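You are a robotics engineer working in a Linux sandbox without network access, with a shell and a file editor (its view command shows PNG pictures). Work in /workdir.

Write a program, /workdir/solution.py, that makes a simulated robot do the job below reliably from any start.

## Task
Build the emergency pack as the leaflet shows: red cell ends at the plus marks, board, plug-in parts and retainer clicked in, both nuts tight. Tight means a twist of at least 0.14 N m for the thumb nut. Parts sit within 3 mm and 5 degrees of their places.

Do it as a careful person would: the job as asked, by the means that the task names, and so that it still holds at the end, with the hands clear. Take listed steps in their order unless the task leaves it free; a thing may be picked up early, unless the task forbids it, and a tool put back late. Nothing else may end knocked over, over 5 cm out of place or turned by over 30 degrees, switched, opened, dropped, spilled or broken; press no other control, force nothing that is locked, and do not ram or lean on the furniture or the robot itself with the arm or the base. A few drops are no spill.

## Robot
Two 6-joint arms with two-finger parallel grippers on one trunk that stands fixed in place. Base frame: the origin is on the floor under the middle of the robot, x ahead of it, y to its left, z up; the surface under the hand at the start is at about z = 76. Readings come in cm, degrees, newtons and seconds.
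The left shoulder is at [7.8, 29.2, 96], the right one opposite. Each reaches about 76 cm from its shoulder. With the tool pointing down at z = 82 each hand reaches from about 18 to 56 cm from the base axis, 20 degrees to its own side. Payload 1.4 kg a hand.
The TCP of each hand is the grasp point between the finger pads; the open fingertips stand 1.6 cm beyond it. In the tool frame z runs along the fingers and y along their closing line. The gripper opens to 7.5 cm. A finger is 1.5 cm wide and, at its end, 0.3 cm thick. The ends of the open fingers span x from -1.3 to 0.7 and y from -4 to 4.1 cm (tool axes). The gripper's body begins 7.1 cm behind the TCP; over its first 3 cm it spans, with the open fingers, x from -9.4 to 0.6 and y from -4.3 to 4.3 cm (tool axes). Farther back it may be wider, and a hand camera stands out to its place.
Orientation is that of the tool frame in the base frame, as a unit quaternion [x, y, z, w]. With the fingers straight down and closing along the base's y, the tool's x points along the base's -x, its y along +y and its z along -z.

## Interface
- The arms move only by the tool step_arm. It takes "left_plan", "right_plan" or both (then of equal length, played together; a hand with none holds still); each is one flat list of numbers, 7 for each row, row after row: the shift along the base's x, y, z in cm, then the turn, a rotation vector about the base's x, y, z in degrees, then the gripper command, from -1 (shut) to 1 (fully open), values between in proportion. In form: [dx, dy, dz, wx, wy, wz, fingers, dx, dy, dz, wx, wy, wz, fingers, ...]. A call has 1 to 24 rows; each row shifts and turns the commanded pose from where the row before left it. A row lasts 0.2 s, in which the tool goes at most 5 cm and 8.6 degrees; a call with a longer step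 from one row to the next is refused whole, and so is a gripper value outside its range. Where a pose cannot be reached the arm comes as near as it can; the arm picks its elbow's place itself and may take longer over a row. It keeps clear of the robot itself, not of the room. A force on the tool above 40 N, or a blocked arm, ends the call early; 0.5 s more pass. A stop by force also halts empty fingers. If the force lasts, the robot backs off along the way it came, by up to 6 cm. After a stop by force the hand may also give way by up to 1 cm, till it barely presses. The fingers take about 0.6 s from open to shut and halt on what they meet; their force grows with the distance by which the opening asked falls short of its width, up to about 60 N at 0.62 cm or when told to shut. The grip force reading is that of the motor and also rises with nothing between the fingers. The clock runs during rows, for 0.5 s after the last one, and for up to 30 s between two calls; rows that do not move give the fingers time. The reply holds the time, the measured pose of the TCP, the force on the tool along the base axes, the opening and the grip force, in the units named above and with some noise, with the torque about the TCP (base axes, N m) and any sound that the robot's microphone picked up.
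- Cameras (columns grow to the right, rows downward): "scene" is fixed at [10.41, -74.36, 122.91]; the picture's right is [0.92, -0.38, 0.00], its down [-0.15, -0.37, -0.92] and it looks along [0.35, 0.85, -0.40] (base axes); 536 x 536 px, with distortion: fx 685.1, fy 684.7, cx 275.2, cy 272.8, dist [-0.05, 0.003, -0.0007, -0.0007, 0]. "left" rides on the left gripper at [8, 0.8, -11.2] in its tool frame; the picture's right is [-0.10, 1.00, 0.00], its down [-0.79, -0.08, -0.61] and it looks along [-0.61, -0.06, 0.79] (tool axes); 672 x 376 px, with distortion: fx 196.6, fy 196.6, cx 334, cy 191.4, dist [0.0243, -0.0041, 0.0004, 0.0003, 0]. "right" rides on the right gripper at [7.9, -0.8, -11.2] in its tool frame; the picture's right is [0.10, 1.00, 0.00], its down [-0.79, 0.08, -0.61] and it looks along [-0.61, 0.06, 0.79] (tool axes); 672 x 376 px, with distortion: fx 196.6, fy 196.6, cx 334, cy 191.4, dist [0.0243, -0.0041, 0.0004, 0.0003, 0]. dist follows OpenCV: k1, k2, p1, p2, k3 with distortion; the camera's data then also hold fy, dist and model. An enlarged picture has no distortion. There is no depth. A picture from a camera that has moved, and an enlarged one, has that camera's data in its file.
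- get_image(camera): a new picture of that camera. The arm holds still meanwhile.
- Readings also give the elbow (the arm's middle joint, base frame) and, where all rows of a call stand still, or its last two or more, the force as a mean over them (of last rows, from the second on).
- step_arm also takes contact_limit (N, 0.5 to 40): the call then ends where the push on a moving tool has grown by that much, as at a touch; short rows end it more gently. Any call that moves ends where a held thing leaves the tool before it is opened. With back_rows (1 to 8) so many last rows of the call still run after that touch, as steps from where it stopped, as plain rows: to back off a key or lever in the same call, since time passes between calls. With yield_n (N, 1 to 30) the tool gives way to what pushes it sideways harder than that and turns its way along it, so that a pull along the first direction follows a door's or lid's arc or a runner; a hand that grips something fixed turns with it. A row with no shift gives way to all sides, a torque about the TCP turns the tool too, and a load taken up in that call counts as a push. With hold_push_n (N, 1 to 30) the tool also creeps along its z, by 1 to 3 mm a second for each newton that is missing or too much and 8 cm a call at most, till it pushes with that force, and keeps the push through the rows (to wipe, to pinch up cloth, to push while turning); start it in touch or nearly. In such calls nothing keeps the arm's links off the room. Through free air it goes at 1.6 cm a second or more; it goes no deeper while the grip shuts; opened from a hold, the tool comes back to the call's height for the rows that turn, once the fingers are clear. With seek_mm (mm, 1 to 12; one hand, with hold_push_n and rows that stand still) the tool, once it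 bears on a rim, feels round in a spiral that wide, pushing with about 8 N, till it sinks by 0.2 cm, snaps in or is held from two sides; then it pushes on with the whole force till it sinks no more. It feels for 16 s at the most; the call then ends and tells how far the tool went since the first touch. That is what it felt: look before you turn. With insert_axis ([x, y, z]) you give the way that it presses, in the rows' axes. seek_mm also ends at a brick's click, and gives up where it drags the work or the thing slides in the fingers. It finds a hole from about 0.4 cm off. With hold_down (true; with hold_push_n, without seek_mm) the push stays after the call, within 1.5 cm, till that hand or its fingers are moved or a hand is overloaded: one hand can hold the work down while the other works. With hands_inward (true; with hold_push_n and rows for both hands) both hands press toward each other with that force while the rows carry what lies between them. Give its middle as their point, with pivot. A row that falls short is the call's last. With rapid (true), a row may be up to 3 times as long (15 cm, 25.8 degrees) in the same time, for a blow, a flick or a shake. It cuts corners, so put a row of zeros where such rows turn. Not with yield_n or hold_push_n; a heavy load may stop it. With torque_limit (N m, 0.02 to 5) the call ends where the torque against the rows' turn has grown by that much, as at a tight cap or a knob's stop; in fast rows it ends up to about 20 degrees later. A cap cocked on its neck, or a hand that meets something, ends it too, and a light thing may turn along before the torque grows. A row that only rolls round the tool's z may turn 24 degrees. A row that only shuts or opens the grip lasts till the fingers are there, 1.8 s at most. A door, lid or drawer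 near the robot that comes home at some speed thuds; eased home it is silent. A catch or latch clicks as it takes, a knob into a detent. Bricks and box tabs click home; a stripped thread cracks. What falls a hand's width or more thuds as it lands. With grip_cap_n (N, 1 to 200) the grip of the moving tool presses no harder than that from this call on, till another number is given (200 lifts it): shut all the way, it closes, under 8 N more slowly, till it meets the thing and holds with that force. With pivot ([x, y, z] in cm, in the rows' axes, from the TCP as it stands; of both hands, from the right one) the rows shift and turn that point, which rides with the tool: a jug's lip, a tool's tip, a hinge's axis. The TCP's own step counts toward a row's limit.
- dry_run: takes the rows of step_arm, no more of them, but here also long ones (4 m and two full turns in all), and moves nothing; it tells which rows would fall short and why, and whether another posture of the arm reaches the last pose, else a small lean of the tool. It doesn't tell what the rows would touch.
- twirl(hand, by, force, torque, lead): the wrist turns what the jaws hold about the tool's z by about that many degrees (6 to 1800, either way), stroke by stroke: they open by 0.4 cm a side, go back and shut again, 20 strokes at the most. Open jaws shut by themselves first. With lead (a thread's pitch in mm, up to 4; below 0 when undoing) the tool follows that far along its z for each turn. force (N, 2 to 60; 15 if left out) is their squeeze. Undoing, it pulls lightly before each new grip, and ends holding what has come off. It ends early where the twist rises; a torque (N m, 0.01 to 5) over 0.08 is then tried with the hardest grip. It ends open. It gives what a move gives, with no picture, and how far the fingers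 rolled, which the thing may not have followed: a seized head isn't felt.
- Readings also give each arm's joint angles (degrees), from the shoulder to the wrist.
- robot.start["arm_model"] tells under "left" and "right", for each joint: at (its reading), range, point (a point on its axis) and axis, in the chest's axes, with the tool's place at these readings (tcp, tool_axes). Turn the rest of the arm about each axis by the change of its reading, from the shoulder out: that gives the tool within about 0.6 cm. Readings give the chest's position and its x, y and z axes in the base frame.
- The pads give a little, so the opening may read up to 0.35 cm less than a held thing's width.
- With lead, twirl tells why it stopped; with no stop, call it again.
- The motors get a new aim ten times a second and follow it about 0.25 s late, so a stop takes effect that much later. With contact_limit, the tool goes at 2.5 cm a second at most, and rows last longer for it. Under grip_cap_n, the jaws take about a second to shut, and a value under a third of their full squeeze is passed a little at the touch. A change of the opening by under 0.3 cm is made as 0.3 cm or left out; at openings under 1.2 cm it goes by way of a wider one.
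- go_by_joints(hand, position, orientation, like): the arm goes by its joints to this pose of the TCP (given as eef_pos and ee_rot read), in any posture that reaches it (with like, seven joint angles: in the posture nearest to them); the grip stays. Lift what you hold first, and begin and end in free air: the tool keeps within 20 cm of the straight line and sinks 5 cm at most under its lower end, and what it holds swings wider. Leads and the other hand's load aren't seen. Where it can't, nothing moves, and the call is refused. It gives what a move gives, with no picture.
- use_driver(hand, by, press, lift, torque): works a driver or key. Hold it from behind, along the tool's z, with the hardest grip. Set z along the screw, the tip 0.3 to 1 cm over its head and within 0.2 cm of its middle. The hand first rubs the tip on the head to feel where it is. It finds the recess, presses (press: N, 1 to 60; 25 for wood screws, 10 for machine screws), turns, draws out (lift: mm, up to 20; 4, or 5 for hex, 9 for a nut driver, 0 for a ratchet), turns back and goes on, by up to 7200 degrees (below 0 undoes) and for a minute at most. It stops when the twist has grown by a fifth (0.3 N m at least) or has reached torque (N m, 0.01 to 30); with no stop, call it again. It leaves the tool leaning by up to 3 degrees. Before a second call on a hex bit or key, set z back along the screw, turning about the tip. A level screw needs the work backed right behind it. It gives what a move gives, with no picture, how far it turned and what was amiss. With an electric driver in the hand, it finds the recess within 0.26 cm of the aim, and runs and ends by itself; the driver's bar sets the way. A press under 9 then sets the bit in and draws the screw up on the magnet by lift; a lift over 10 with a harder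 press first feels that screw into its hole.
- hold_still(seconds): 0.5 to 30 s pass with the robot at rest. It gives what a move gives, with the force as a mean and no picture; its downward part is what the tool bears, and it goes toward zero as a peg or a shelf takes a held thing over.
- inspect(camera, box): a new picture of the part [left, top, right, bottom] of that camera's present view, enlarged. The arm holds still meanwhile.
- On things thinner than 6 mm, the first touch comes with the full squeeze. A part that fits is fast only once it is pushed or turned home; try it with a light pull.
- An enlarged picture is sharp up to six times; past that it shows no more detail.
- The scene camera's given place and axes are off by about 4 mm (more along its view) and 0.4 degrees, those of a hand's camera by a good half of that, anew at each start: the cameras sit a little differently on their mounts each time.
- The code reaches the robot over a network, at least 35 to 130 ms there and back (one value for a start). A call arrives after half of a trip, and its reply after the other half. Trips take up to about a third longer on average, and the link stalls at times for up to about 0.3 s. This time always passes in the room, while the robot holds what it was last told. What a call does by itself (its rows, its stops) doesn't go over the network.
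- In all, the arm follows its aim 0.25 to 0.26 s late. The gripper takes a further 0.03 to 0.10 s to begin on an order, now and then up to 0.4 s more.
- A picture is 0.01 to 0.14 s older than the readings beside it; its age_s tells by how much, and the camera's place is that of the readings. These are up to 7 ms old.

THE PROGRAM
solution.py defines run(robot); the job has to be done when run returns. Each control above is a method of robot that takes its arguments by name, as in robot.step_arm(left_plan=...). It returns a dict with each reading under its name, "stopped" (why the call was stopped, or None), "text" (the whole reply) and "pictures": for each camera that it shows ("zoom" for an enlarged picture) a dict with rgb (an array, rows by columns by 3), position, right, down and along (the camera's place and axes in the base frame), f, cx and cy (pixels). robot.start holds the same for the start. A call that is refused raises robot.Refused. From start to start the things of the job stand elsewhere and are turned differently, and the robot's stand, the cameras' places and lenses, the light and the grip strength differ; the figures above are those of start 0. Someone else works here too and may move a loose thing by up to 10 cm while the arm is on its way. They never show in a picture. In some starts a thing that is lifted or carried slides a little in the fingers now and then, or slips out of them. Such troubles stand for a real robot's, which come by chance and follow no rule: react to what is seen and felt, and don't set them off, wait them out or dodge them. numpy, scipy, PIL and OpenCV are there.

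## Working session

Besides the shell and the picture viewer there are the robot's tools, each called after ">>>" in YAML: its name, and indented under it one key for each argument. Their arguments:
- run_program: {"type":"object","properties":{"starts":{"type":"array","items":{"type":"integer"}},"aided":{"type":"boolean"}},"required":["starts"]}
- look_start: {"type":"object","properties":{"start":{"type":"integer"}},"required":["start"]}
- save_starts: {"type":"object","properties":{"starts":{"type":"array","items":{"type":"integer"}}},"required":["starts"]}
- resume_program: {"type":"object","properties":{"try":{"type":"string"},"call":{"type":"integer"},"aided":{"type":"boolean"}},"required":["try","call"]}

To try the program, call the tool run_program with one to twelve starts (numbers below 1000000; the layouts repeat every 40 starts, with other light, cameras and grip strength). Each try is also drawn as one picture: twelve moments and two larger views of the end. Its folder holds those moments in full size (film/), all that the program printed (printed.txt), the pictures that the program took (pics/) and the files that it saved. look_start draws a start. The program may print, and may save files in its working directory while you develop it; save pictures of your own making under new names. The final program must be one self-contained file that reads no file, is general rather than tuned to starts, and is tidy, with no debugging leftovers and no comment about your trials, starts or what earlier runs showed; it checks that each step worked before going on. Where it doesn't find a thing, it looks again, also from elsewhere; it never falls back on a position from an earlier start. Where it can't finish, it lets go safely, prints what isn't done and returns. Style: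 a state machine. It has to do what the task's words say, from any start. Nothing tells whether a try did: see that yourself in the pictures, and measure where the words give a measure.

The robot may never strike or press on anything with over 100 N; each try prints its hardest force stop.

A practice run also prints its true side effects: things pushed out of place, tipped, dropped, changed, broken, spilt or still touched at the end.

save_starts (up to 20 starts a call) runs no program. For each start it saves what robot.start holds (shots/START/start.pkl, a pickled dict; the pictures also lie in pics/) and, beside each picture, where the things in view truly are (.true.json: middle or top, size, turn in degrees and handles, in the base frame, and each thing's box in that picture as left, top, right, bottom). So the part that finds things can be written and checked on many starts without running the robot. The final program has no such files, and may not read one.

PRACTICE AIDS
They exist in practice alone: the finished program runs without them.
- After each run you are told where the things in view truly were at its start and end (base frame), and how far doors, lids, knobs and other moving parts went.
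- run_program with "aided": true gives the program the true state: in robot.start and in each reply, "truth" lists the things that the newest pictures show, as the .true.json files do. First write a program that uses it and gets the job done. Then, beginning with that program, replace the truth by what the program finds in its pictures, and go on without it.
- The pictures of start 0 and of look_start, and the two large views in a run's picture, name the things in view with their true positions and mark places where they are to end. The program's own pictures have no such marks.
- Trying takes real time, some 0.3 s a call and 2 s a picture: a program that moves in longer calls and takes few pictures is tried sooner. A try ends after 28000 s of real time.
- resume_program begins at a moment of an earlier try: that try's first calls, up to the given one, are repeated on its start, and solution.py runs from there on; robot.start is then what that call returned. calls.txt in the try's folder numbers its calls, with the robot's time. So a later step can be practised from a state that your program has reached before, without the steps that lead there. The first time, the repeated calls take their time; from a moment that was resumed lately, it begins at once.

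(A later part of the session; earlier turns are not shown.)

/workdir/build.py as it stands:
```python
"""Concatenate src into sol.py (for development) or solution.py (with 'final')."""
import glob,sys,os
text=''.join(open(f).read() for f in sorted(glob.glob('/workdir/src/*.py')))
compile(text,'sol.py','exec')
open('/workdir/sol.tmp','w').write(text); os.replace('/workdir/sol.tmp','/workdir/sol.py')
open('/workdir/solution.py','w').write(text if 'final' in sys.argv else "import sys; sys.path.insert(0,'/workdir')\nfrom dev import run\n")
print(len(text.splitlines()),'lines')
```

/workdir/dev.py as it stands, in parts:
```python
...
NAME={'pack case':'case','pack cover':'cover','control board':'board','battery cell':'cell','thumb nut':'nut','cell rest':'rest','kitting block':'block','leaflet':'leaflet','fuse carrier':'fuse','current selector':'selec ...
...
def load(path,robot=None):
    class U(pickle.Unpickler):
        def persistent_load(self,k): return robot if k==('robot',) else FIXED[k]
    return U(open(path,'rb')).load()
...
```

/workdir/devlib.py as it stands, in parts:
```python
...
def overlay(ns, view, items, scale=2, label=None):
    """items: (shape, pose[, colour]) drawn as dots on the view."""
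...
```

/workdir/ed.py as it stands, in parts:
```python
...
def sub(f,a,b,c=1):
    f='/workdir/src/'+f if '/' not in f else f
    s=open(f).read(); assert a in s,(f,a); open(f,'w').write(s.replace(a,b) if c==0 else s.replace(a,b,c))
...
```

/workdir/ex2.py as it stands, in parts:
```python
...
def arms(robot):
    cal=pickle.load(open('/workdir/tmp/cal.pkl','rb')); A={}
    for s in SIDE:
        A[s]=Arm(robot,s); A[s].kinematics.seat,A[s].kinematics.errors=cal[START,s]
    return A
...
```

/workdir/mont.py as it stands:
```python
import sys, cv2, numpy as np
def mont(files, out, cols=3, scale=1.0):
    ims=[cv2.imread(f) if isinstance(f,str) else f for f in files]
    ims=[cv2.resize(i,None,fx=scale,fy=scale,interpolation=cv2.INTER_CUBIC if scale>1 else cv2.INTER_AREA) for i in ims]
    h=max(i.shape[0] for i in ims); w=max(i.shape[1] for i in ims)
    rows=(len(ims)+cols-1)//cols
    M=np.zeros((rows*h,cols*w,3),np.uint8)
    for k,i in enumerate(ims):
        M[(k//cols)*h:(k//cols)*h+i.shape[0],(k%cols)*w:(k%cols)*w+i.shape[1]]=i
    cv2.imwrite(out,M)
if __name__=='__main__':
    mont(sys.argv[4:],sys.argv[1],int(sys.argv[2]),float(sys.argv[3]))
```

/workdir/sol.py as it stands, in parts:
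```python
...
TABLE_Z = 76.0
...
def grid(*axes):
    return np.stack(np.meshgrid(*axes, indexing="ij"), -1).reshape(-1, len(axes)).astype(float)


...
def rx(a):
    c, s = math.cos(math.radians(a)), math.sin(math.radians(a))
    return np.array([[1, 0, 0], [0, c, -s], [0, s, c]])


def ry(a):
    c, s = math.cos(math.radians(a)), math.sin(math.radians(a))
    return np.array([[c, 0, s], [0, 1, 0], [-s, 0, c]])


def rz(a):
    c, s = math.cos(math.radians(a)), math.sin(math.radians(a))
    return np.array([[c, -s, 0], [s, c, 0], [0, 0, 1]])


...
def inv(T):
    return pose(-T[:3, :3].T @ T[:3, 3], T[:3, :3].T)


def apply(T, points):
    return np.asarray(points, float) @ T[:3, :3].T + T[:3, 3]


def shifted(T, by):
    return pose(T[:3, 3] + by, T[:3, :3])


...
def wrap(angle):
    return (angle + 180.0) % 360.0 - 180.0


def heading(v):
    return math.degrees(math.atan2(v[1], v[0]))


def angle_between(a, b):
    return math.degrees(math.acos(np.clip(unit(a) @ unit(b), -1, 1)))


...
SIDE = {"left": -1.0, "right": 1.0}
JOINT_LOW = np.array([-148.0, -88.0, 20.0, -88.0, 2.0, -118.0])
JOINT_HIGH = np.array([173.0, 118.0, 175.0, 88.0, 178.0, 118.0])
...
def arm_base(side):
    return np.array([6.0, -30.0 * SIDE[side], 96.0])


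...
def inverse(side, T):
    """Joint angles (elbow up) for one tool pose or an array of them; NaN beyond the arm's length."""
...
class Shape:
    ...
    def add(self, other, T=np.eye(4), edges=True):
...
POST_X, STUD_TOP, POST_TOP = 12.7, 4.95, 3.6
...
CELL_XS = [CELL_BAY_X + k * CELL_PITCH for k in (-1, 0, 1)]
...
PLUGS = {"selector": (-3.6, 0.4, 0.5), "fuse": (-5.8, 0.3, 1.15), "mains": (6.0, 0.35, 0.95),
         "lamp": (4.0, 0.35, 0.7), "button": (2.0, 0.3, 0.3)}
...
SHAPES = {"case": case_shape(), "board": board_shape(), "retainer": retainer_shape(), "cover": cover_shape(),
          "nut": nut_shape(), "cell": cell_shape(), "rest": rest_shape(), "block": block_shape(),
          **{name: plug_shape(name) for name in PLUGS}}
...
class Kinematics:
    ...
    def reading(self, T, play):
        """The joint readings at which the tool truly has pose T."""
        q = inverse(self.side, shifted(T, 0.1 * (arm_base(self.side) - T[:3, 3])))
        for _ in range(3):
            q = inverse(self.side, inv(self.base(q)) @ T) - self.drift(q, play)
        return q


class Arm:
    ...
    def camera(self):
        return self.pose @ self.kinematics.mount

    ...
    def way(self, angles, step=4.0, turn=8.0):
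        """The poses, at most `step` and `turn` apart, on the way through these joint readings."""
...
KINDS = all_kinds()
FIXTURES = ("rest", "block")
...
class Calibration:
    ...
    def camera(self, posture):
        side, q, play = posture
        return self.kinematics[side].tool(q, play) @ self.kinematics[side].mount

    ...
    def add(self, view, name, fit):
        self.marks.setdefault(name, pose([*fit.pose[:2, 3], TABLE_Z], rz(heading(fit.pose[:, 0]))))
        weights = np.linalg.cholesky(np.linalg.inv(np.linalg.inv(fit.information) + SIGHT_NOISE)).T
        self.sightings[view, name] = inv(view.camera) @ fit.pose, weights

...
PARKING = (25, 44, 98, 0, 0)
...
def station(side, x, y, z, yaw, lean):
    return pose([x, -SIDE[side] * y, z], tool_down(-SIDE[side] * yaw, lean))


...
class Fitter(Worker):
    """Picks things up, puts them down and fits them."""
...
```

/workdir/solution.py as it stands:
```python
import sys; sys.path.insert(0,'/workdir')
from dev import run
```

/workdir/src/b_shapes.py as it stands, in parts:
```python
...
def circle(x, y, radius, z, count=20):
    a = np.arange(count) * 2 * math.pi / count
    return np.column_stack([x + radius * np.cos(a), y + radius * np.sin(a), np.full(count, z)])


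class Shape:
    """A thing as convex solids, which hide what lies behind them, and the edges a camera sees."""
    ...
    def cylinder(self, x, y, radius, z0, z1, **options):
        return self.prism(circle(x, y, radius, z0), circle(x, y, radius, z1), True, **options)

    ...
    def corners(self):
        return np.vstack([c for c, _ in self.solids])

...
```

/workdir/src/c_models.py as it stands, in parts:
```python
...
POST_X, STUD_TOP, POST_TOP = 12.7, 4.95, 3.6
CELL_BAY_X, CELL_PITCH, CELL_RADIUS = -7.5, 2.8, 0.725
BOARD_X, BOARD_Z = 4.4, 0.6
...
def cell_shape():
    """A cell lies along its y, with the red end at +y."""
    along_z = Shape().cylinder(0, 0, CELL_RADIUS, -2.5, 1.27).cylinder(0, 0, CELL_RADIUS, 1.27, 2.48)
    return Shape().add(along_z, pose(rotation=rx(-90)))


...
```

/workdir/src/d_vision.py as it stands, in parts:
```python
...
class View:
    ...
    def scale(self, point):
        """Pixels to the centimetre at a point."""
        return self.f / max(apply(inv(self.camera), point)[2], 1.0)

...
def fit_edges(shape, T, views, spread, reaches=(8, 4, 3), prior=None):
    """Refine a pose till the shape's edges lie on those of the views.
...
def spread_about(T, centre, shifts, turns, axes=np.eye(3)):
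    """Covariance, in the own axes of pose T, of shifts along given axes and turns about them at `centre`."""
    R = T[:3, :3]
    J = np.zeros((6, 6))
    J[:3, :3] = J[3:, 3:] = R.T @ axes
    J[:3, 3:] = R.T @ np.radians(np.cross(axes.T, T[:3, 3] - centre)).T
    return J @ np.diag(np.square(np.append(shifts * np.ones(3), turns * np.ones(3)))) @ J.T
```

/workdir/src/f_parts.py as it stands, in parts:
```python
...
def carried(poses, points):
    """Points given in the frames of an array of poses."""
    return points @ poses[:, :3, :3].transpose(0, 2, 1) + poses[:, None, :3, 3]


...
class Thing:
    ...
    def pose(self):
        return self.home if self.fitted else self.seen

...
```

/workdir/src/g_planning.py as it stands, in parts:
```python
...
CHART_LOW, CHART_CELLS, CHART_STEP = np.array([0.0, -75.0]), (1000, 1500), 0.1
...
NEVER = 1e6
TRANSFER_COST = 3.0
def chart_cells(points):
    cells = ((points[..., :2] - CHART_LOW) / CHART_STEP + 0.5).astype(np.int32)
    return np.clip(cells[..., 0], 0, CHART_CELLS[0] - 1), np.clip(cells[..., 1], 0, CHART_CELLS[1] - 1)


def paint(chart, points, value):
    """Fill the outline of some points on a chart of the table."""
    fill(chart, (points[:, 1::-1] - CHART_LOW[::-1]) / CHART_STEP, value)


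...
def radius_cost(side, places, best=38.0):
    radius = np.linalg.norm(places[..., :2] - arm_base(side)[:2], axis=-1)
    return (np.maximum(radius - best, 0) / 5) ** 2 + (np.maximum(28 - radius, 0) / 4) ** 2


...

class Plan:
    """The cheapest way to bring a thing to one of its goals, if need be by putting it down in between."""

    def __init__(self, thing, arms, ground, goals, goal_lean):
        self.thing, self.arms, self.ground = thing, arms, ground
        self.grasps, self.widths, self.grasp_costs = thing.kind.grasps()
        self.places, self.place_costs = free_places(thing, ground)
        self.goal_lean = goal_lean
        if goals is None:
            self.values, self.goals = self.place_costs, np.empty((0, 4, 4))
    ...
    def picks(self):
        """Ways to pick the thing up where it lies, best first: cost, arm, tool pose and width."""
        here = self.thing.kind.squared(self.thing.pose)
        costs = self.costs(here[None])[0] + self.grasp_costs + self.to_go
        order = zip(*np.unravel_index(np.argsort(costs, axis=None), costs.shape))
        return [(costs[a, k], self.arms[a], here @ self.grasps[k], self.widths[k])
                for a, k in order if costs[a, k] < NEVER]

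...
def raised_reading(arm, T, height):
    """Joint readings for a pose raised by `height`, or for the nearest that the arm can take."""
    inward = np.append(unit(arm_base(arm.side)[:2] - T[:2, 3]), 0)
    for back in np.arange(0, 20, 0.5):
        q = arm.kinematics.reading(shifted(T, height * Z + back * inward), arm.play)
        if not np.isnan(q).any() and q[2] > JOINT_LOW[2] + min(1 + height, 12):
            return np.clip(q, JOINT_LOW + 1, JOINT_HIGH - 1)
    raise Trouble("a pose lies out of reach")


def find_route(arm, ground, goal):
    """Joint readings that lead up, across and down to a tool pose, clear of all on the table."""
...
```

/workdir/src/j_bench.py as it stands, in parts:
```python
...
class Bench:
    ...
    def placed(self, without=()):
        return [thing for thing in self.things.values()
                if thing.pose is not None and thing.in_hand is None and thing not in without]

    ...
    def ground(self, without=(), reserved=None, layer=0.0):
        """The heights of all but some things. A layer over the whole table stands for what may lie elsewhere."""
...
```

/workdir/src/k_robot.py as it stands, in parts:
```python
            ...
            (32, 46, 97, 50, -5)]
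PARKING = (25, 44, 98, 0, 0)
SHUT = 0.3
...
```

View /workdir/tmp/m.png

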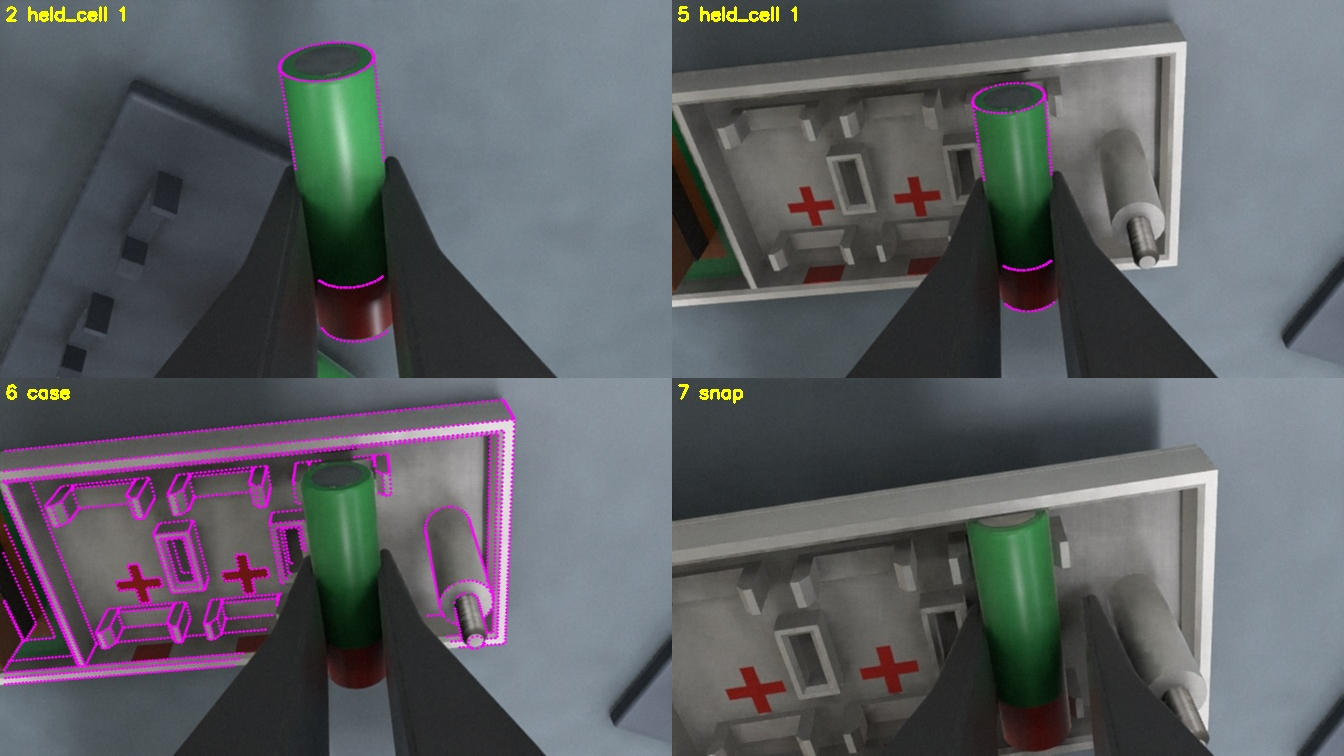

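```bash
cd /workdir && ls runs/014_start0/dbg | grep -E "cell|rest" | grep pkl; cat > tmp/c1.py <<'E'
from dev import *
import glob
job,*_=load('runs/021_start0/st/0944_LINED.pkl')
c=job.bench.things['cell 1']; print(c.in_hand.round(2)); print(c.gripped.round(2)); print(job.bench.case.pose.round(3))
job,_,_,truth=load('runs/014_start0/st/0269_FINISH.pkl')
print(truth['cell'],truth['rest'])
rest=job.bench.things['rest']
for f in sorted(glob.glob('runs/014_start0/dbg/*cell*.pkl')):
    view,items=load(f); T=items[0][1]
    view.screens=view.screens[:2]+[(SHAPES['cell'],inv(view.camera)@job.bench.things[f'cell {k}'].pose,0.05) for k in (1,2,3)]
    fr=fit_edges(SHAPES['rest'],rest.pose,[view],[.3,.3,.3,1,1,1],(8,5,3))
    view.screens=view.screens[:2]
    fc=fit_edges(SHAPES['cell'],T,[view],[.3,.3,.5,2,2,2],(5,3,3))
    print(f[-14:],'rest s',round(fr.support,2),fr.count,fr.pose[:3,3],'cell',round(fc.support,2),fc.pose[:3,3],'rel',(inv(fr.pose)@fc.pose)[:3,3],'sw',round(fc.swell,3),'dist',np.linalg.norm(view.camera[:3,3]-T[:3,3]).round(1))
E
./py tmp/c1.py
```

```text
003_rest.pkl
004_rest.pkl
005_cell.pkl
006_cell.pkl
007_cell.pkl
008_cell.pkl
009_cell.pkl
010_cell.pkl
[[-0.   -1.    0.01  0.01]
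 [-1.    0.    0.   -0.02]
 [-0.   -0.01 -1.    1.32]
 [ 0.    0.    0.    1.  ]]
[[-0.   -1.    0.    0.01]
 [-1.   -0.   -0.   -0.  ]
 [-0.   -0.   -1.    1.3 ]
 [ 0.    0.    0.    1.  ]]
[[ 0.01  1.    0.01 40.27]
 [-1.    0.01  0.    5.79]
 [ 0.   -0.01  1.   75.89]
 [ 0.    0.    0.    1.  ]]
[{'name': 'battery cell', 'centre': [28.8, -13.8, 77.0], 'size': [1.4, 5.0, 1.4], 'yaw': -136.0, 'tilt': 8, 'foot_top_z': [76.0, 78.1]}, {'name': 'battery cell', 'centre': [32.8, -20.2, 77.3], 'size': [1.4, 5.0, 1.4], 'yaw': 76.0, 'tilt': 7, 'foot_top_z': [76.3, 78.3]}, {'name': 'battery cell', 'centre': [47.4, -28.1, 76.7], 'size': [1.4, 5.0, 1.4], 'yaw': -54.0, 'tilt': 0, 'foot_top_z': [76.0, 77.4]}] [{'name': 'cell rest', 'centre': [29.9, -22.1, 76.8], 'size': [13.0, 6.4, 1.7], 'yaw': -81.0, 'tilt': 0, 'foot_top_z': [76.0, 77.7]}]
g/005_cell.pkl rest s 0.7 185 [ 30.93 -22.24  76.02] cell 0.77 [ 29.9  -13.76  76.64] rel [ 8.54 -0.28  0.62] sw -0.0 dist 18.3
g/006_cell.pkl rest s 0.32 303 [ 30.95 -22.    76.28] cell 0.82 [ 30.08 -13.96  76.53] rel [ 8.09 -0.37  0.17] sw -0.003 dist 23.2
g/007_cell.pkl rest s 0.62 440 [ 30.89 -22.23  76.  ] cell 0.84 [ 33.97 -20.43  76.89] rel [ 1.32 -3.3   0.93] sw -0.0 dist 23.2
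g/008_cell.pkl rest s 0.75 302 [ 30.91 -22.23  76.02] cell 0.79 [ 33.92 -20.12  77.02] rel [ 1.63 -3.28  0.99] sw -0.002 dist 18.1
g/009_cell.pkl rest s 0.0 0 [ 30.93 -22.22  76.  ] cell 0.58 [ 48.45 -28.35  76.28] rel [ -8.71 -16.39   0.28] sw -0.001 dist 23.4
g/010_cell.pkl rest s 0.0 0 [ 30.93 -22.22  76.  ] cell 0.85 [ 48.44 -28.17  76.6 ] rel [ -8.52 -16.41   0.6 ] sw -0.003 dist 22.6
```

```bash
cd /workdir && cat > tmp/c2.py <<'E'
from dev import *
import glob
from mont import mont
job,_,_,truth=load('runs/014_start0/st/0269_FINISH.pkl')
def cell(a,b,c,r):
    s=Shape().cylinder(0,0,r,a,b).cylinder(0,0,r,b,c); return Shape().add(s,pose(rotation=rx(-90)))
Z0={5:77.03,6:77.03,7:77.3,8:77.3,10:76.725}
ims=[]
for n,z in Z0.items():
    view,items=load(f'runs/014_start0/dbg/{n:03d}_cell.pkl'); T=items[0][1]; view.screens=view.screens[:2]
    eye=view.camera[:3,3]; k=(z-eye[2])/(T[2,3]-eye[2]); T=pose(eye+k*(T[:3,3]-eye),T[:3,:3])
    res=[]
    for L in (4.7,4.8,4.85,4.9,4.95,5.0,5.05):
        for r_ in (0.69,0.71,0.725):
            sh=cell(-L/2,L/2-1.21,L/2,r_); sp=spread_about(T,T[:3,3],[.3,.3,0.002],[2,2,2])
            sol.SIZE_DOUBT=1e-4
            f=fit_edges(sh,T,[view],sp,(5,3,3)); res.append((round(f.support,2),L,r_,f,sh))
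    res.sort(key=lambda x:-x[0]); print(n,[x[:3] for x in res[:5]],view.scale(T[:3,3]).round())
    ims.append(devlib.overlay(vars(sol),view,[(res[0][4],res[0][3].pose)],1))
    if n in(8,): ims.append(view.rgb[:,:,::-1])
mont(ims,'tmp/m.png',2)
E
./py tmp/c2.py
```

```text
5 [(0.79, 4.85, 0.71), (0.78, 4.9, 0.69), (0.77, 4.85, 0.69), (0.77, 4.85, 0.725), (0.76, 4.8, 0.725)] 48.0
6 [(0.8, 4.95, 0.71), (0.76, 4.9, 0.71), (0.75, 4.85, 0.71), (0.75, 4.95, 0.725), (0.74, 4.9, 0.725)] 56.0
7 [(0.84, 4.85, 0.71), (0.83, 4.8, 0.71), (0.83, 4.9, 0.71), (0.8, 4.8, 0.725), (0.8, 4.85, 0.69)] 43.0
8 [(0.82, 4.9, 0.725), (0.8, 4.85, 0.725), (0.8, 4.9, 0.71), (0.78, 4.8, 0.71), (0.78, 4.85, 0.71)] 71.0
10 [(0.84, 5.0, 0.71), (0.84, 5.05, 0.71), (0.83, 4.95, 0.71), (0.82, 5.0, 0.725), (0.81, 4.9, 0.71)] 56.0
```

View /workdir/tmp/m.png

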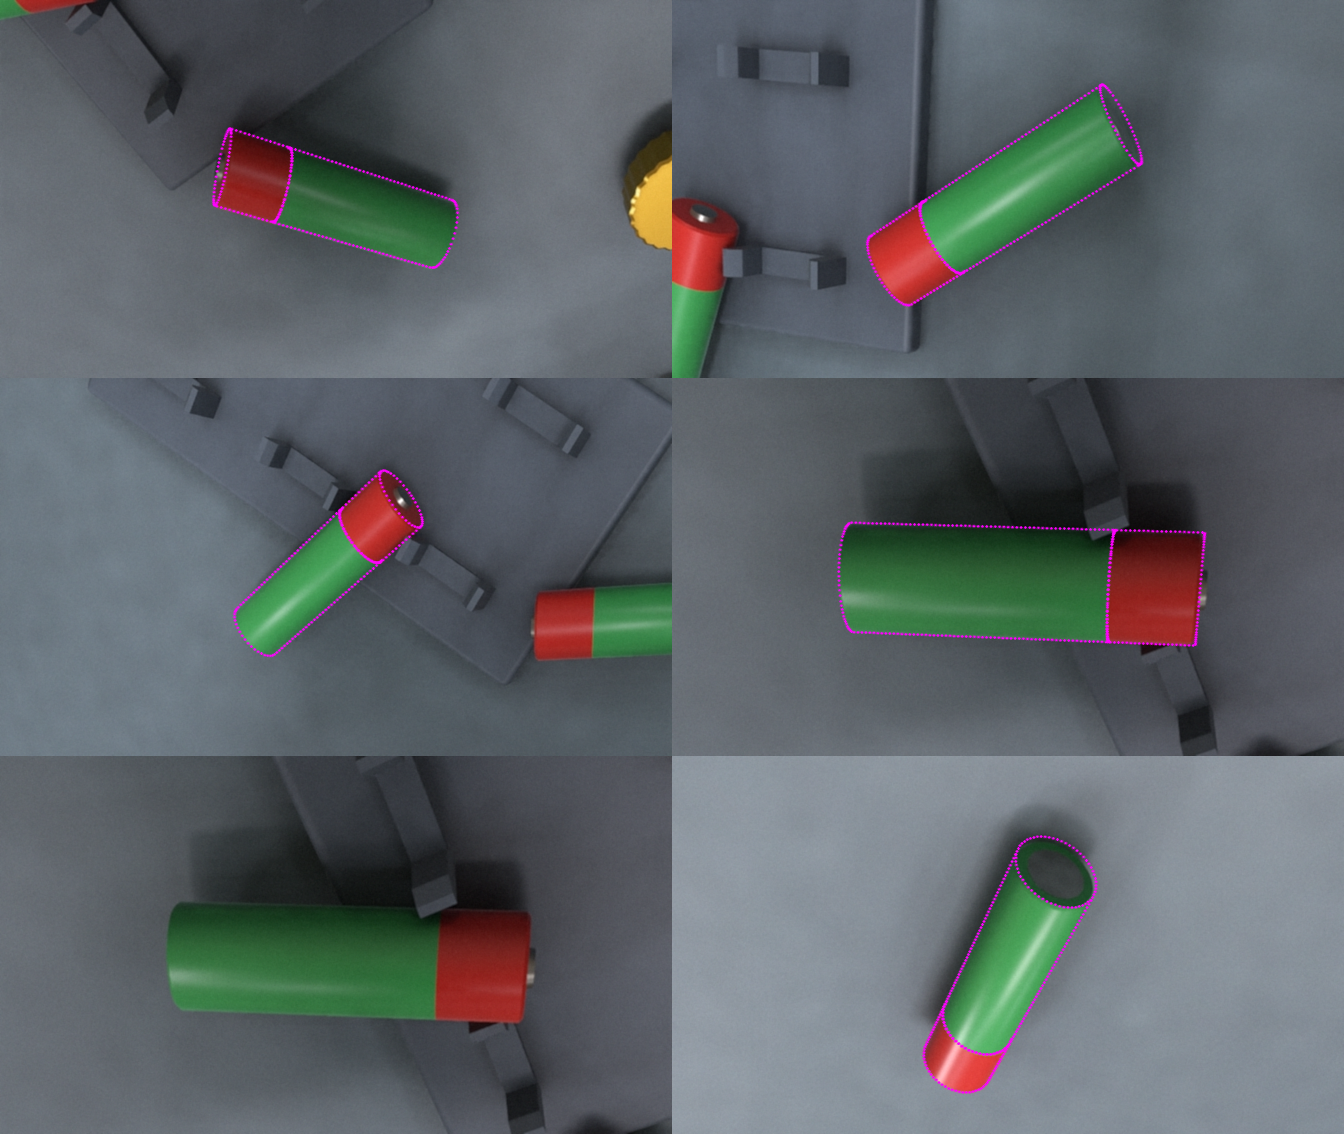

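```bash
cd /workdir && grep "dry:" runs/0*/log.txt | sed 's/.*(row [0-9]*: //' | cut -c1-60 | sed 's/short by.*//' | sort | uniq -c; cat > tmp/c3.py <<'E'
from dev import *
job,*_=load('runs/021_start0/st/0971_DONE.pkl')
s=pickle.load(open('shots/0/start.pkl','rb'))
for j in s['arm_model']['left']['joints'] if 'joints' in s['arm_model']['left'] else s['arm_model']['left']: print(j)
w=job.worker; arm=w.arms[0]; print(arm.q,arm.kinematics.errors[:6])
for route in itertools.islice(find_route(arm,job.bench.ground(layer=4.2),station('left',*PARKING)),3):
    print(np.array(route).round(0))
    P=arm.way(route); print([inverse('left',p)[3].round() for p in P])
E
./py tmp/c3.py
```

```text
      3 joint 4 at its end (1 is at the shoulder); 
at
range
point
axis
slides
tcp
tool_axes
[18.82 39.83 91.68 51.95 89.44 22.25] [ 0.66  0.08  0.26 -2.86  1.35 -2.45]
[[ 19.  38.  90.  55.  89.  22.]
 [ 19.  37.  89.  58.  89.  22.]
 [-30.  13.  34.  87.  89. -27.]
 [-31.  19.  33.  87.  89. -28.]
 [-32.  13.  50.  87.  89. -29.]
 [-32.   9.  62.  87.  89. -29.]
 [-32.   5.  72.  87.  89. -29.]
 [-32.   3.  80.  87.  89. -29.]
 [-32.   2.  87.  87.  89. -29.]
 [-32.   1.  94.  87.  89. -29.]
 [-32.  -0. 100.  83.  89. -29.]
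 [-32.  -0. 105.  78.  89. -29.]]
[np.float64(52.0), np.float64(55.0), np.float64(58.0), np.float64(60.0), np.float64(62.0), np.float64(63.0), np.float64(65.0), np.float64(67.0), np.float64(69.0), np.float64(71.0), np.float64(73.0), np.float64(75.0), np.float64(77.0), np.float64(79.0), np.float64(81.0), np.float64(83.0), np.float64(85.0), np.float64(87.0), np.float64(87.0), np.float64(87.0), np.float64(87.0), np.float64(87.0), np.float64(87.0), np.float64(87.0), np.float64(87.0), np.float64(87.0), np.float64(87.0), np.float64(87.0), np.float64(87.0), np.float64(83.0), np.float64(78.0)]
[[ 19.  38.  90.  55.  89.  22.]
 [ 19.  37.  89.  58.  89.  22.]
 [ 19.  13.  34.  87.  89. -27.]
 [-30.  13.  34.  87.  89. -27.]
 [-31.  19.  33.  87.  89. -28.]
 [-32.  13.  50.  87.  89. -29.]
 [-32.   9.  62.  87.  89. -29.]
 [-32.   5.  72.  87.  89. -29.]
 [-32.   3.  80.  87.  89. -29.]
 [-32.   2.  87.  87.  89. -29.]
 [-32.   1.  94.  87.  89. -29.]
 [-32.  -0. 100.  83.  89. -29.]
 [-32.  -0. 105.  78.  89. -29.]]
[np.float64(52.0), np.float64(55.0), np.float64(58.0), np.float64(60.0), np.float64(63.0), np.float64(66.0), np.float64(68.0), np.float64(71.0), np.float64(74.0), np.float64(76.0), np.float64(79.0), np.float64(82.0), np.float64(84.0), np.float64(87.0), np.float64(87.0), np.float64(87.0), np.float64(87.0), np.float64(87.0), np.float64(87.0), np.float64(87.0), np.float64(87.0), np.float64(87.0), np.float64(87.0), np.float64(87.0), np.float64(87.0), np.float64(87.0), np.float64(87.0), np.float64(87.0), np.float64(87.0), np.float64(87.0), np.float64(87.0), np.float64(87.0), np.float64(87.0), np.float64(83.0), np.float64(78.0)]
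[[ 19.  38.  90.  55.  89.  22.]
 [ 19.  37.  89.  58.  89.  22.]
 [-30.  37.  89.  58.  89.  22.]
 [-30.  13.  34.  87.  89. -27.]
 [-31.  19.  33.  87.  89. -28.]
 [-32.  13.  50.  87.  89. -29.]
 [-32.   9.  62.  87.  89. -29.]
 [-32.   5.  72.  87.  89. -29.]
 [-32.   3.  80.  87.  89. -29.]
 [-32.   2.  87.  87.  89. -29.]
 [-32.   1.  94.  87.  89. -29.]
 [-32.  -0. 100.  83.  89. -29.]
 [-32.  -0. 105.  78.  89. -29.]]
[np.float64(52.0), np.float64(55.0), np.float64(58.0), np.float64(58.0), np.float64(58.0), np.float64(58.0), np.float64(58.0), np.float64(58.0), np.float64(58.0), np.float64(58.0), np.float64(58.0), np.float64(60.0), np.float64(63.0), np.float64(66.0), np.float64(68.0), np.float64(71.0), np.float64(74.0), np.float64(76.0), np.float64(79.0), np.float64(82.0), np.float64(84.0), np.float64(87.0), np.float64(87.0), np.float64(87.0), np.float64(87.0), np.float64(87.0), np.float64(87.0), np.float64(87.0), np.float64(87.0), np.float64(87.0), np.float64(87.0), np.float64(87.0), np.float64(87.0), np.float64(83.0), np.float64(78.0)]
```

```bash
cd /workdir && cat ed.py && cat > tmp/e.py <<'E'
from ed import *
sub('c_models.py','''    """A cell lies along its y, with the red end at +y."""
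    along_z = Shape().cylinder(0, 0, CELL_RADIUS, -2.5, 1.27).cylinder(0, 0, CELL_RADIUS, 1.27, 2.48)''','''    """A cell lies along its y, with the red end and its nub at +y."""
    along_z = Shape().cylinder(0, 0, CELL_RADIUS, -2.5, 1.19).cylinder(0, 0, CELL_RADIUS, 1.19, 2.38)
    along_z.cylinder(0, 0, 0.25, 2.38, 2.52, edges=False)''')
sub('c_models.py','-7.5, 2.8, 0.725','-7.5, 2.8, 0.715')
sub('k_robot.py','PARKING = (25, 44, 98, 0, 0)','PARKING = (28, 45, 96, 0, 0)')
sub('g_planning.py','return np.clip(q, JOINT_LOW + 1, JOINT_HIGH - 1)','return np.clip(q, np.minimum(JOINT_LOW + 4, low), np.maximum(JOINT_HIGH - 4, high))')
sub('g_planning.py','''    for back in np.arange(0, 20, 0.5):
''','''    low = high = np.clip(np.nan_to_num(arm.kinematics.reading(T, arm.play)), JOINT_LOW + 1, JOINT_HIGH - 1)
    for back in np.arange(0, 20, 0.5):
''')
E
python3 tmp/e.py 2>&1 || PYTHONPATH=. python3 tmp/e.py; python3 build.py; ls shots/0 shots/0/pics; python3 - <<'E'
import json,glob
for f in glob.glob('/workdir/shots/14/pics/*scene*.true.json'): print(json.load(open(f)))
E
```

```text
"""Small editing helpers."""
def sub(f,a,b,c=1):
    f='/workdir/src/'+f if '/' not in f else f
    s=open(f).read(); assert a in s,(f,a); open(f,'w').write(s.replace(a,b) if c==0 else s.replace(a,b,c))
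def between(f,a,b,new):
    """Replace from the start of a up to (not including) b; b None = end of file."""
    f='/workdir/src/'+f if '/' not in f else f
    s=open(f).read(); i=s.index(a); j=len(s) if b is None else s.index(b,i+1); open(f,'w').write(s[:i]+new+s[j:])
2099 lines
shots/0:
pics
start.pkl

shots/0/pics:
000_left.json
000_left.png
000_left.true.json
000_right.json
000_right.png
000_right.true.json
000_scene.json
000_scene.png
000_scene.true.json
{'time_s': 0.0, 'things': [{'name': 'pack case', 'centre': [51.1, 4.5, 78.5], 'size': [28.0, 5.8, 5.0], 'yaw': -117.0, 'tilt': 0, 'foot_top_z': [76.0, 81.0], 'box': [261, 233, 304, 346]}, {'name': 'battery cell', 'centre': [54.7, -16.8, 76.7], 'size': [1.4, 5.0, 1.4], 'yaw': -123.0, 'tilt': 0, 'foot_top_z': [76.0, 77.4], 'box': [321, 358, 346, 370]}, {'name': 'battery cell', 'centre': [42.6, -20.5, 77.1], 'size': [1.4, 5.0, 1.4], 'yaw': 13.0, 'tilt': 18, 'foot_top_z': [75.8, 78.4], 'box': [274, 385, 294, 408]}, {'name': 'battery cell', 'centre': [41.1, -32.2, 77.4], 'size': [1.4, 5.0, 1.4], 'yaw': 78.0, 'tilt': 10, 'foot_top_z': [76.2, 78.6], 'box': [283, 445, 310, 457]}, {'name': 'pack cover', 'centre': [34.2, 8.4, 77.3], 'size': [28.0, 5.8, 2.6], 'yaw': 85.0, 'tilt': 0, 'foot_top_z': [76.0, 78.6], 'box': [187, 259, 230, 352]}, {'name': 'control board', 'centre': [59.8, -27.1, 77.0], 'size': [14.0, 5.0, 2.1], 'yaw': -171.0, 'tilt': 0, 'foot_top_z': [76.0, 78.1], 'box': [340, 377, 413, 427]}, {'name': 'fuse carrier', 'centre': [76.4, 37.3, 76.5], 'size': [1.0, 2.7, 2.0], 'yaw': 68.0, 'tilt': 90, 'foot_top_z': [76.0, 77.0]}, {'name': 'current selector', 'centre': [39.9, 26.0, 76.6], 'size': [1.2, 1.4, 2.0], 'yaw': -63.0, 'tilt': 90, 'foot_top_z': [76.0, 77.2]}, {'name': 'test button', 'centre': [57.4, 21.5, 77.1], 'size':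 [1.1, 1.1, 3.4], 'yaw': 3.0, 'tilt': 115, 'foot_top_z': [75.9, 78.4], 'box': [280, 223, 292, 227]}, {'name': 'lamp terminal', 'centre': [50.1, 28.7, 77.1], 'size': [1.1, 1.8, 2.0], 'yaw': 99.0, 'tilt': 90, 'foot_top_z': [76.6, 77.7]}, {'name': 'mains terminal', 'centre': [51.9, 45.1, 76.5], 'size': [1.1, 2.3, 2.0], 'yaw': 111.0, 'tilt': 90, 'foot_top_z': [76.0, 77.1], 'box': [230, 162, 241, 172]}, {'name': 'cell retainer', 'centre': [37.5, 33.6, 76.9], 'size': [7.2, 1.8, 2.9], 'yaw': 5.0, 'tilt': 90, 'foot_top_z': [76.0, 77.8], 'box': [178, 202, 196, 218]}, {'name': 'thumb nut', 'centre': [35.2, -14.8, 76.6], 'size': [2.2, 2.2, 1.3], 'yaw': -149.0, 'tilt': 0, 'foot_top_z': [76.0, 77.3], 'box': [234, 377, 245, 388]}, {'name': 'thumb nut', 'centre': [34.4, -24.2, 76.6], 'size': [2.2, 2.2, 1.3], 'yaw': -3.0, 'tilt': 0, 'foot_top_z': [76.0, 77.3], 'box': [243, 419, 255, 432]}, {'name': 'cell rest', 'centre': [44.4, -28.8, 76.8], 'size': [13.0, 6.4, 1.7], 'yaw': -100.0, 'tilt': 0, 'foot_top_z': [76.0, 77.7], 'box': [285, 399, 330, 467]}, {'name': 'kitting block', 'centre': [50.4, 30.4, 76.6], 'size': [20.0, 14.0, 1.2], 'yaw': -91.0, 'tilt': 0, 'foot_top_z': [76.0, 77.2], 'box': [209, 175, 286, 235]}]}
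```

```bash
cd /workdir && cat > tmp/c3.py <<'E'
from dev import *
job,_,_,truth=load('runs/014_start0/st/0269_FINISH.pkl')
for n,t in job.bench.things.items():
    L=truth[n.split()[0]]; u=min(L,key=lambda u:np.linalg.norm(t.middle-u['centre'])); T=t.pose
    print(n,u['yaw'],u['tilt'],'heads',[round(heading(T[:3,k])) for k in range(3)],'up',T[2,:3])
print(truth['leaflet'],job.bench.leaflet.round(2))
import json,glob
for s in range(20):
    th={}
    for f in glob.glob(f'shots/{s}/pics/*.true.json'):
        for t in json.load(open(f))['things']: th[t['name'],tuple(t['centre'])]=t
    print(s,len(th),[ (t['centre'],t['yaw']) for t in th.values() if t['name']=='leaflet'], sorted(set(NAME)-{k[0] for k in th}))
E
./py tmp/c3.py
```

```text
case -90.0 0 heads [-90, 0, 0] up [0. 0. 1.]
board 81.0 0 heads [81, 171, -142] up [-0.  0.  1.]
selector 60.0 90 heads [61, 151, -119] up [ 1.  0. -0.]
fuse -42.0 90 heads [80, -132, 138] up [-1.  0.  0.]
mains -156.0 90 heads [-144, -66, 24] up [1. 0. 0.]
lamp -35.0 90 heads [139, 55, 145] up [1. 0. 0.]
button -12.0 90 heads [-102, -102, 168] up [-1.    0.01 -0.  ]
cell 1 -136.0 8 heads [-137, -46, 110] up [0.06 0.14 0.99]
cell 2 76.0 7 heads [76, 166, -35] up [0.04 0.1  0.99]
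cell 3 -54.0 0 heads [-53, 37, -53] up [-0.14 -0.    0.99]
retainer 163.0 90 heads [-17, 65, 73] up [-0. -1.  0.]
cover 94.0 0 heads [94, -176, 0] up [0. 0. 1.]
nut 1 -91.0 0 heads [7, 97, 159] up [-0.  0.  1.]
nut 2 -122.0 0 heads [0, 90, -147] up [-0. -0.  1.]
rest -81.0 0 heads [99, -171, -62] up [-0. -0.  1.]
block -117.0 0 heads [-117, -27, -61] up [0. 0. 1.]
[{'name': 'leaflet', 'centre': [69.0, 6.9, 89.3], 'size': [42.0, 19.3, 26.5], 'yaw': -87.0, 'tilt': 0, 'foot_top_z': [76.0, 102.5]}] [[ 1.   -0.05  0.   60.75]
 [ 0.05  1.    0.    6.75]
 [ 0.    0.    1.   76.  ]
 [ 0.    0.    0.    1.  ]]
0 16 [] ['leaflet']
1 16 [] ['leaflet']
2 16 [] ['leaflet']
3 16 [] ['leaflet']
4 16 [] ['leaflet']
5 15 [] ['kitting block', 'leaflet']
6 16 [] ['leaflet']
7 16 [] ['leaflet']
8 16 [] ['leaflet']
9 16 [] ['leaflet']
10 16 [] ['leaflet']
11 16 [] ['leaflet']
12 16 [] ['leaflet']
13 16 [] ['leaflet']
14 16 [] ['leaflet']
15 16 [] ['leaflet']
16 16 [([63.0, -4.0, 89.3], -100.0)] []
17 16 [] ['leaflet']
18 16 [] ['leaflet']
19 16 [] ['leaflet']
```

```bash
cd /workdir && cat > tmp/e.py <<'E'
from ed import *
sub('g_planning.py','''class Plan:
''','''WORK_SPOTS = np.array([[x, 0, 0] for x in (-POST_X, CELL_XS[0], CELL_XS[2], -1.4, 2.2, 6.4, 10.4, POST_X)])
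WORK_RADIUS = 47.5


def work_cost(poses):
    """How awkward it is to work on the case at each of these poses; NEVER where a seat is out of reach."""
    spots = carried(poses, WORK_SPOTS)
    radius = np.min([np.linalg.norm(spots[..., :2] - arm_base(side)[:2], axis=-1) for side in SIDE], 0)
    cost = np.min([radius_cost(side, spots, 40.0) for side in SIDE], 0) + 0.4 * np.maximum(28 - spots[..., 0], 0)
    return 2 * cost.mean(1) + NEVER * (radius.max(1) > WORK_RADIUS)


def find_workplace(case, ground, movable):
    """The best pose for the case on this ground, if need be in the place of some movable things."""
    spots, best = grid(np.arange(24, 54, 1.5), np.arange(-45, 46, 1.5), [TABLE_Z]), (NEVER, None)
    outline = case.kind.hull[case.kind.hull[:, 2] == 0]
    for yaw in range(0, 360, 10):
        poses = np.tile(pose(rotation=rz(yaw)), (len(spots), 1, 1))
        poses[:, :3, 3] = spots
        room = ground.room[chart_cells(carried(poses, outline))].min(1)
        cost = work_cost(poses) + NEVER * (room < 1.2) + 0.3 * np.maximum(4 - room, 0)
        cost += 0.03 * np.linalg.norm(spots - case.pose[:3, 3], axis=1) + abs(wrap(yaw - heading(case.pose[:, 0]))) / 40
        for thing in movable:
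            room = distance_from_case(poses, thing)
            cost += 2 * TRANSFER_COST * (room < CASE_ROOM + 0.5) + 0.3 * np.clip(5 - room, 0, 3)
        best = min(best, (cost.min(), poses[cost.argmin()]), key=lambda item: item[0])
    return best[1]


CASE_ROOM = 1.7


def distance_from_case(poses, thing):
    """How far a thing lies from the case at each of these poses."""
    points = (apply(thing.pose, thing.kind.hull) - poses[:, None, :3, 3]) @ poses[:, :3, :2]
    return np.linalg.norm(np.maximum(np.abs(points) - KINDS["case"].corners.max(0)[:2], 0), axis=2).min(1)


class Plan:
''')
E
PYTHONPATH=. python3 tmp/e.py; python3 build.py; cat > layouts.py <<'E'
"""Benches made from the truth of the saved starts, for offline planning tests."""
from dev import *
import json
def truth_of(s):
    th={}
    for f in glob.glob(f'/workdir/shots/{s}/pics/*.true.json'):
        for t in json.load(open(f))['things']: th[t['name'],tuple(t['centre'])]=t
    return list(th.values())
def truth_pose(t):
    n=NAME[t['name']]; k=KINDS[n]; yaw,tilt=t['yaw'],t['tilt']
    if n in PLUGS and tilt>45: R=rz(yaw)@ry(-90)
    elif n=='retainer' and tilt>135: R=rz(yaw)@rx(180)
    elif n=='retainer' and tilt>45: R=rz(yaw)@rx(90)
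    elif n=='nut' and 45<tilt<135: R=rz(yaw)@ry(90)
    else: R=rz(yaw)
    return pose(np.array(t['centre'])-R@k.centre,R)
class FakeRobot:
    def __init__(s,n): s.start=pickle.load(open(f'/workdir/shots/{n}/start.pkl','rb'))
def world(s):
    w=Fitter(FakeRobot(s)); b=w.bench; cnt={}
    for t in truth_of(s):
        n=NAME[t['name']]
        if n=='leaflet': continue
        if n in('cell','nut'): cnt[n]=cnt.get(n,0)+1; n=f'{n} {cnt[n]}'
        th=b.things[n]; T=truth_pose(t); low=apply(T,th.kind.corners)[:,2].min(); th.seen=shifted(T,max(76-low,0)*Z)
    for th in b.things.values(): th.missing=th.pose is None
    c=b.case.middle; b.leaflet=pose([c[0]+14,c[1],76]); b.leaflet_doubt=0.7
    pts=np.vstack([apply(t.pose,t.kind.hull) for t in b.placed()]); ch=np.zeros(CHART_CELLS,np.uint8); paint(ch,pts,1); b.table=ch>0
    return w
def chart(b,extra=(),label=''):
    g=b.ground(); im=np.clip((g.heights-76)*50+60*(g.heights>76),0,255).astype(np.uint8); im=np.dstack([im,im,np.maximum(im,40*b.table.astype(np.uint8))]).copy()
    for T,k in extra:
        p=((apply(T,k.hull)[:,1::-1]-CHART_LOW[::-1])/CHART_STEP).astype(np.int32); cv2.polylines(im,[cv2.convexHull(p)],True,(0,255,0),4)
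    for sd in SIDE: cv2.circle(im,(int((arm_base(sd)[1]+75)*10),60),475,(255,128,0),2)
    im=cv2.resize(im[120:820,200:1300][::-1,::-1],None,fx=0.3,fy=0.3,interpolation=cv2.INTER_AREA); cv2.putText(im,label,(3,15),0,0.5,(0,255,255),1); return im
E
cat > tmp/p1.py <<'E'
from layouts import *
from mont import mont
ims=[]
for s in range(20):
    w=world(s); b=w.bench; t0=time.time()
    mov=[t for t in b.placed([b.case]) if t.name not in FIXTURES]
    now=work_cost(b.case.pose[None])[0]; W=find_workplace(b.case,b.ground(mov+[b.case]),mov)
    blockers=[t.name for t in mov if distance_from_case(W[None],t)[0]<CASE_ROOM]
    ims.append(chart(b,[(W,b.case.kind)],str(s)))
    P=Plan(b.case,w.arms,b.ground([b.case]+[b.things[n] for n in blockers]),[W],45); p=P.picks()
    print(s,f'now {min(now,99):.1f} new {work_cost(W[None])[0]:.1f}',W[:2,3],round(heading(W[:,0])),blockers,f'{time.time()-t0:.1f}s', (f'pick {p[0][0]:.1f} {p[0][1].side} w{p[0][3]} lean {angle_between(p[0][2][:3,2],-Z):.0f} at {(inv(b.case.pose)@p[0][2])[0,3]:.0f}' if p else 'NONE'))
mont(ims,'tmp/m.png',4)
E
./py tmp/p1.py
```

```text
2137 lines
0 now 0.3 new 0.5 [40.5  4.5] -90 [] 4.5s pick 0.0 left w5.8 lean 0 at 0
1 now 0.2 new 0.1 [37.5  7.5] -90 [] 3.4s pick 0.0 left w5.8 lean 0 at 0
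2 now 99.0 new 1.5 [ 45. -12.] 100 ['cover'] 4.0s pick 1.2 right w5.8 lean 15 at -8
3 now 0.2 new 0.0 [33.   7.5] -80 [] 3.2s pick 0.0 left w5.8 lean 0 at 0
4 now 1.0 new 0.4 [ 45.  -16.5] -70 [] 3.3s pick 0.0 right w5.8 lean 0 at -0
5 now 99.0 new 1.0 [42.  3.] -110 [] 3.3s pick 0.2 left w5.8 lean 10 at -0
6 now 99.0 new 1.2 [43.5 -6. ] -80 [] 2.9s pick 0.0 right w5.8 lean 0 at -0
7 now 99.0 new 1.5 [43.5 -9. ] 90 ['cover'] 3.6s pick 1.8 left w5.8 lean 30 at 5
8 now 99.0 new 0.1 [37.5  6. ] -90 ['cover'] 3.5s pick 0.0 left w5.8 lean 0 at 0
9 now 99.0 new 0.7 [42.  6.] -100 ['cover'] 3.4s pick 0.3 left w5.8 lean 10 at -0
10 now 99.0 new 0.0 [34.5 -1.5] -80 ['cover'] 3.4s pick 1.0 left w5.8 lean 10 at -8
11 now 0.2 new 0.1 [36.  6.] -80 [] 3.4s pick 0.0 right w5.8 lean 0 at -0
12 now 99.0 new 0.8 [43.5 15. ] -90 [] 3.3s pick 0.0 left w5.8 lean 0 at 0
13 now 99.0 new 0.5 [42. -9.] -80 ['cover'] 4.2s pick 2.7 right w1.1 lean 25 at 13
14 now 99.0 new 1.5 [43.5  3. ] -100 [] 3.8s pick 0.1 left w5.8 lean 0 at 0
15 now 99.0 new 0.2 [39.   4.5] -90 ['cover'] 3.6s pick 0.0 left w5.8 lean 0 at 0
16 now 0.0 new 0.0 [36.  -4.5] -80 [] 3.0s pick 0.0 left w5.8 lean 0 at 0
17 now 0.5 new 0.6 [39. 12.] -80 [] 3.1s pick 0.0 left w5.8 lean 0 at 0
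18 now 99.0 new 0.5 [40.5  4.5] -90 ['cover'] 3.0s pick 0.3 left w5.8 lean 15 at -0
19 now 99.0 new 1.5 [43.5  7.5] -90 ['selector', 'cover'] 3.3s pick 1.1 right w5.8 lean 15 at 8
```

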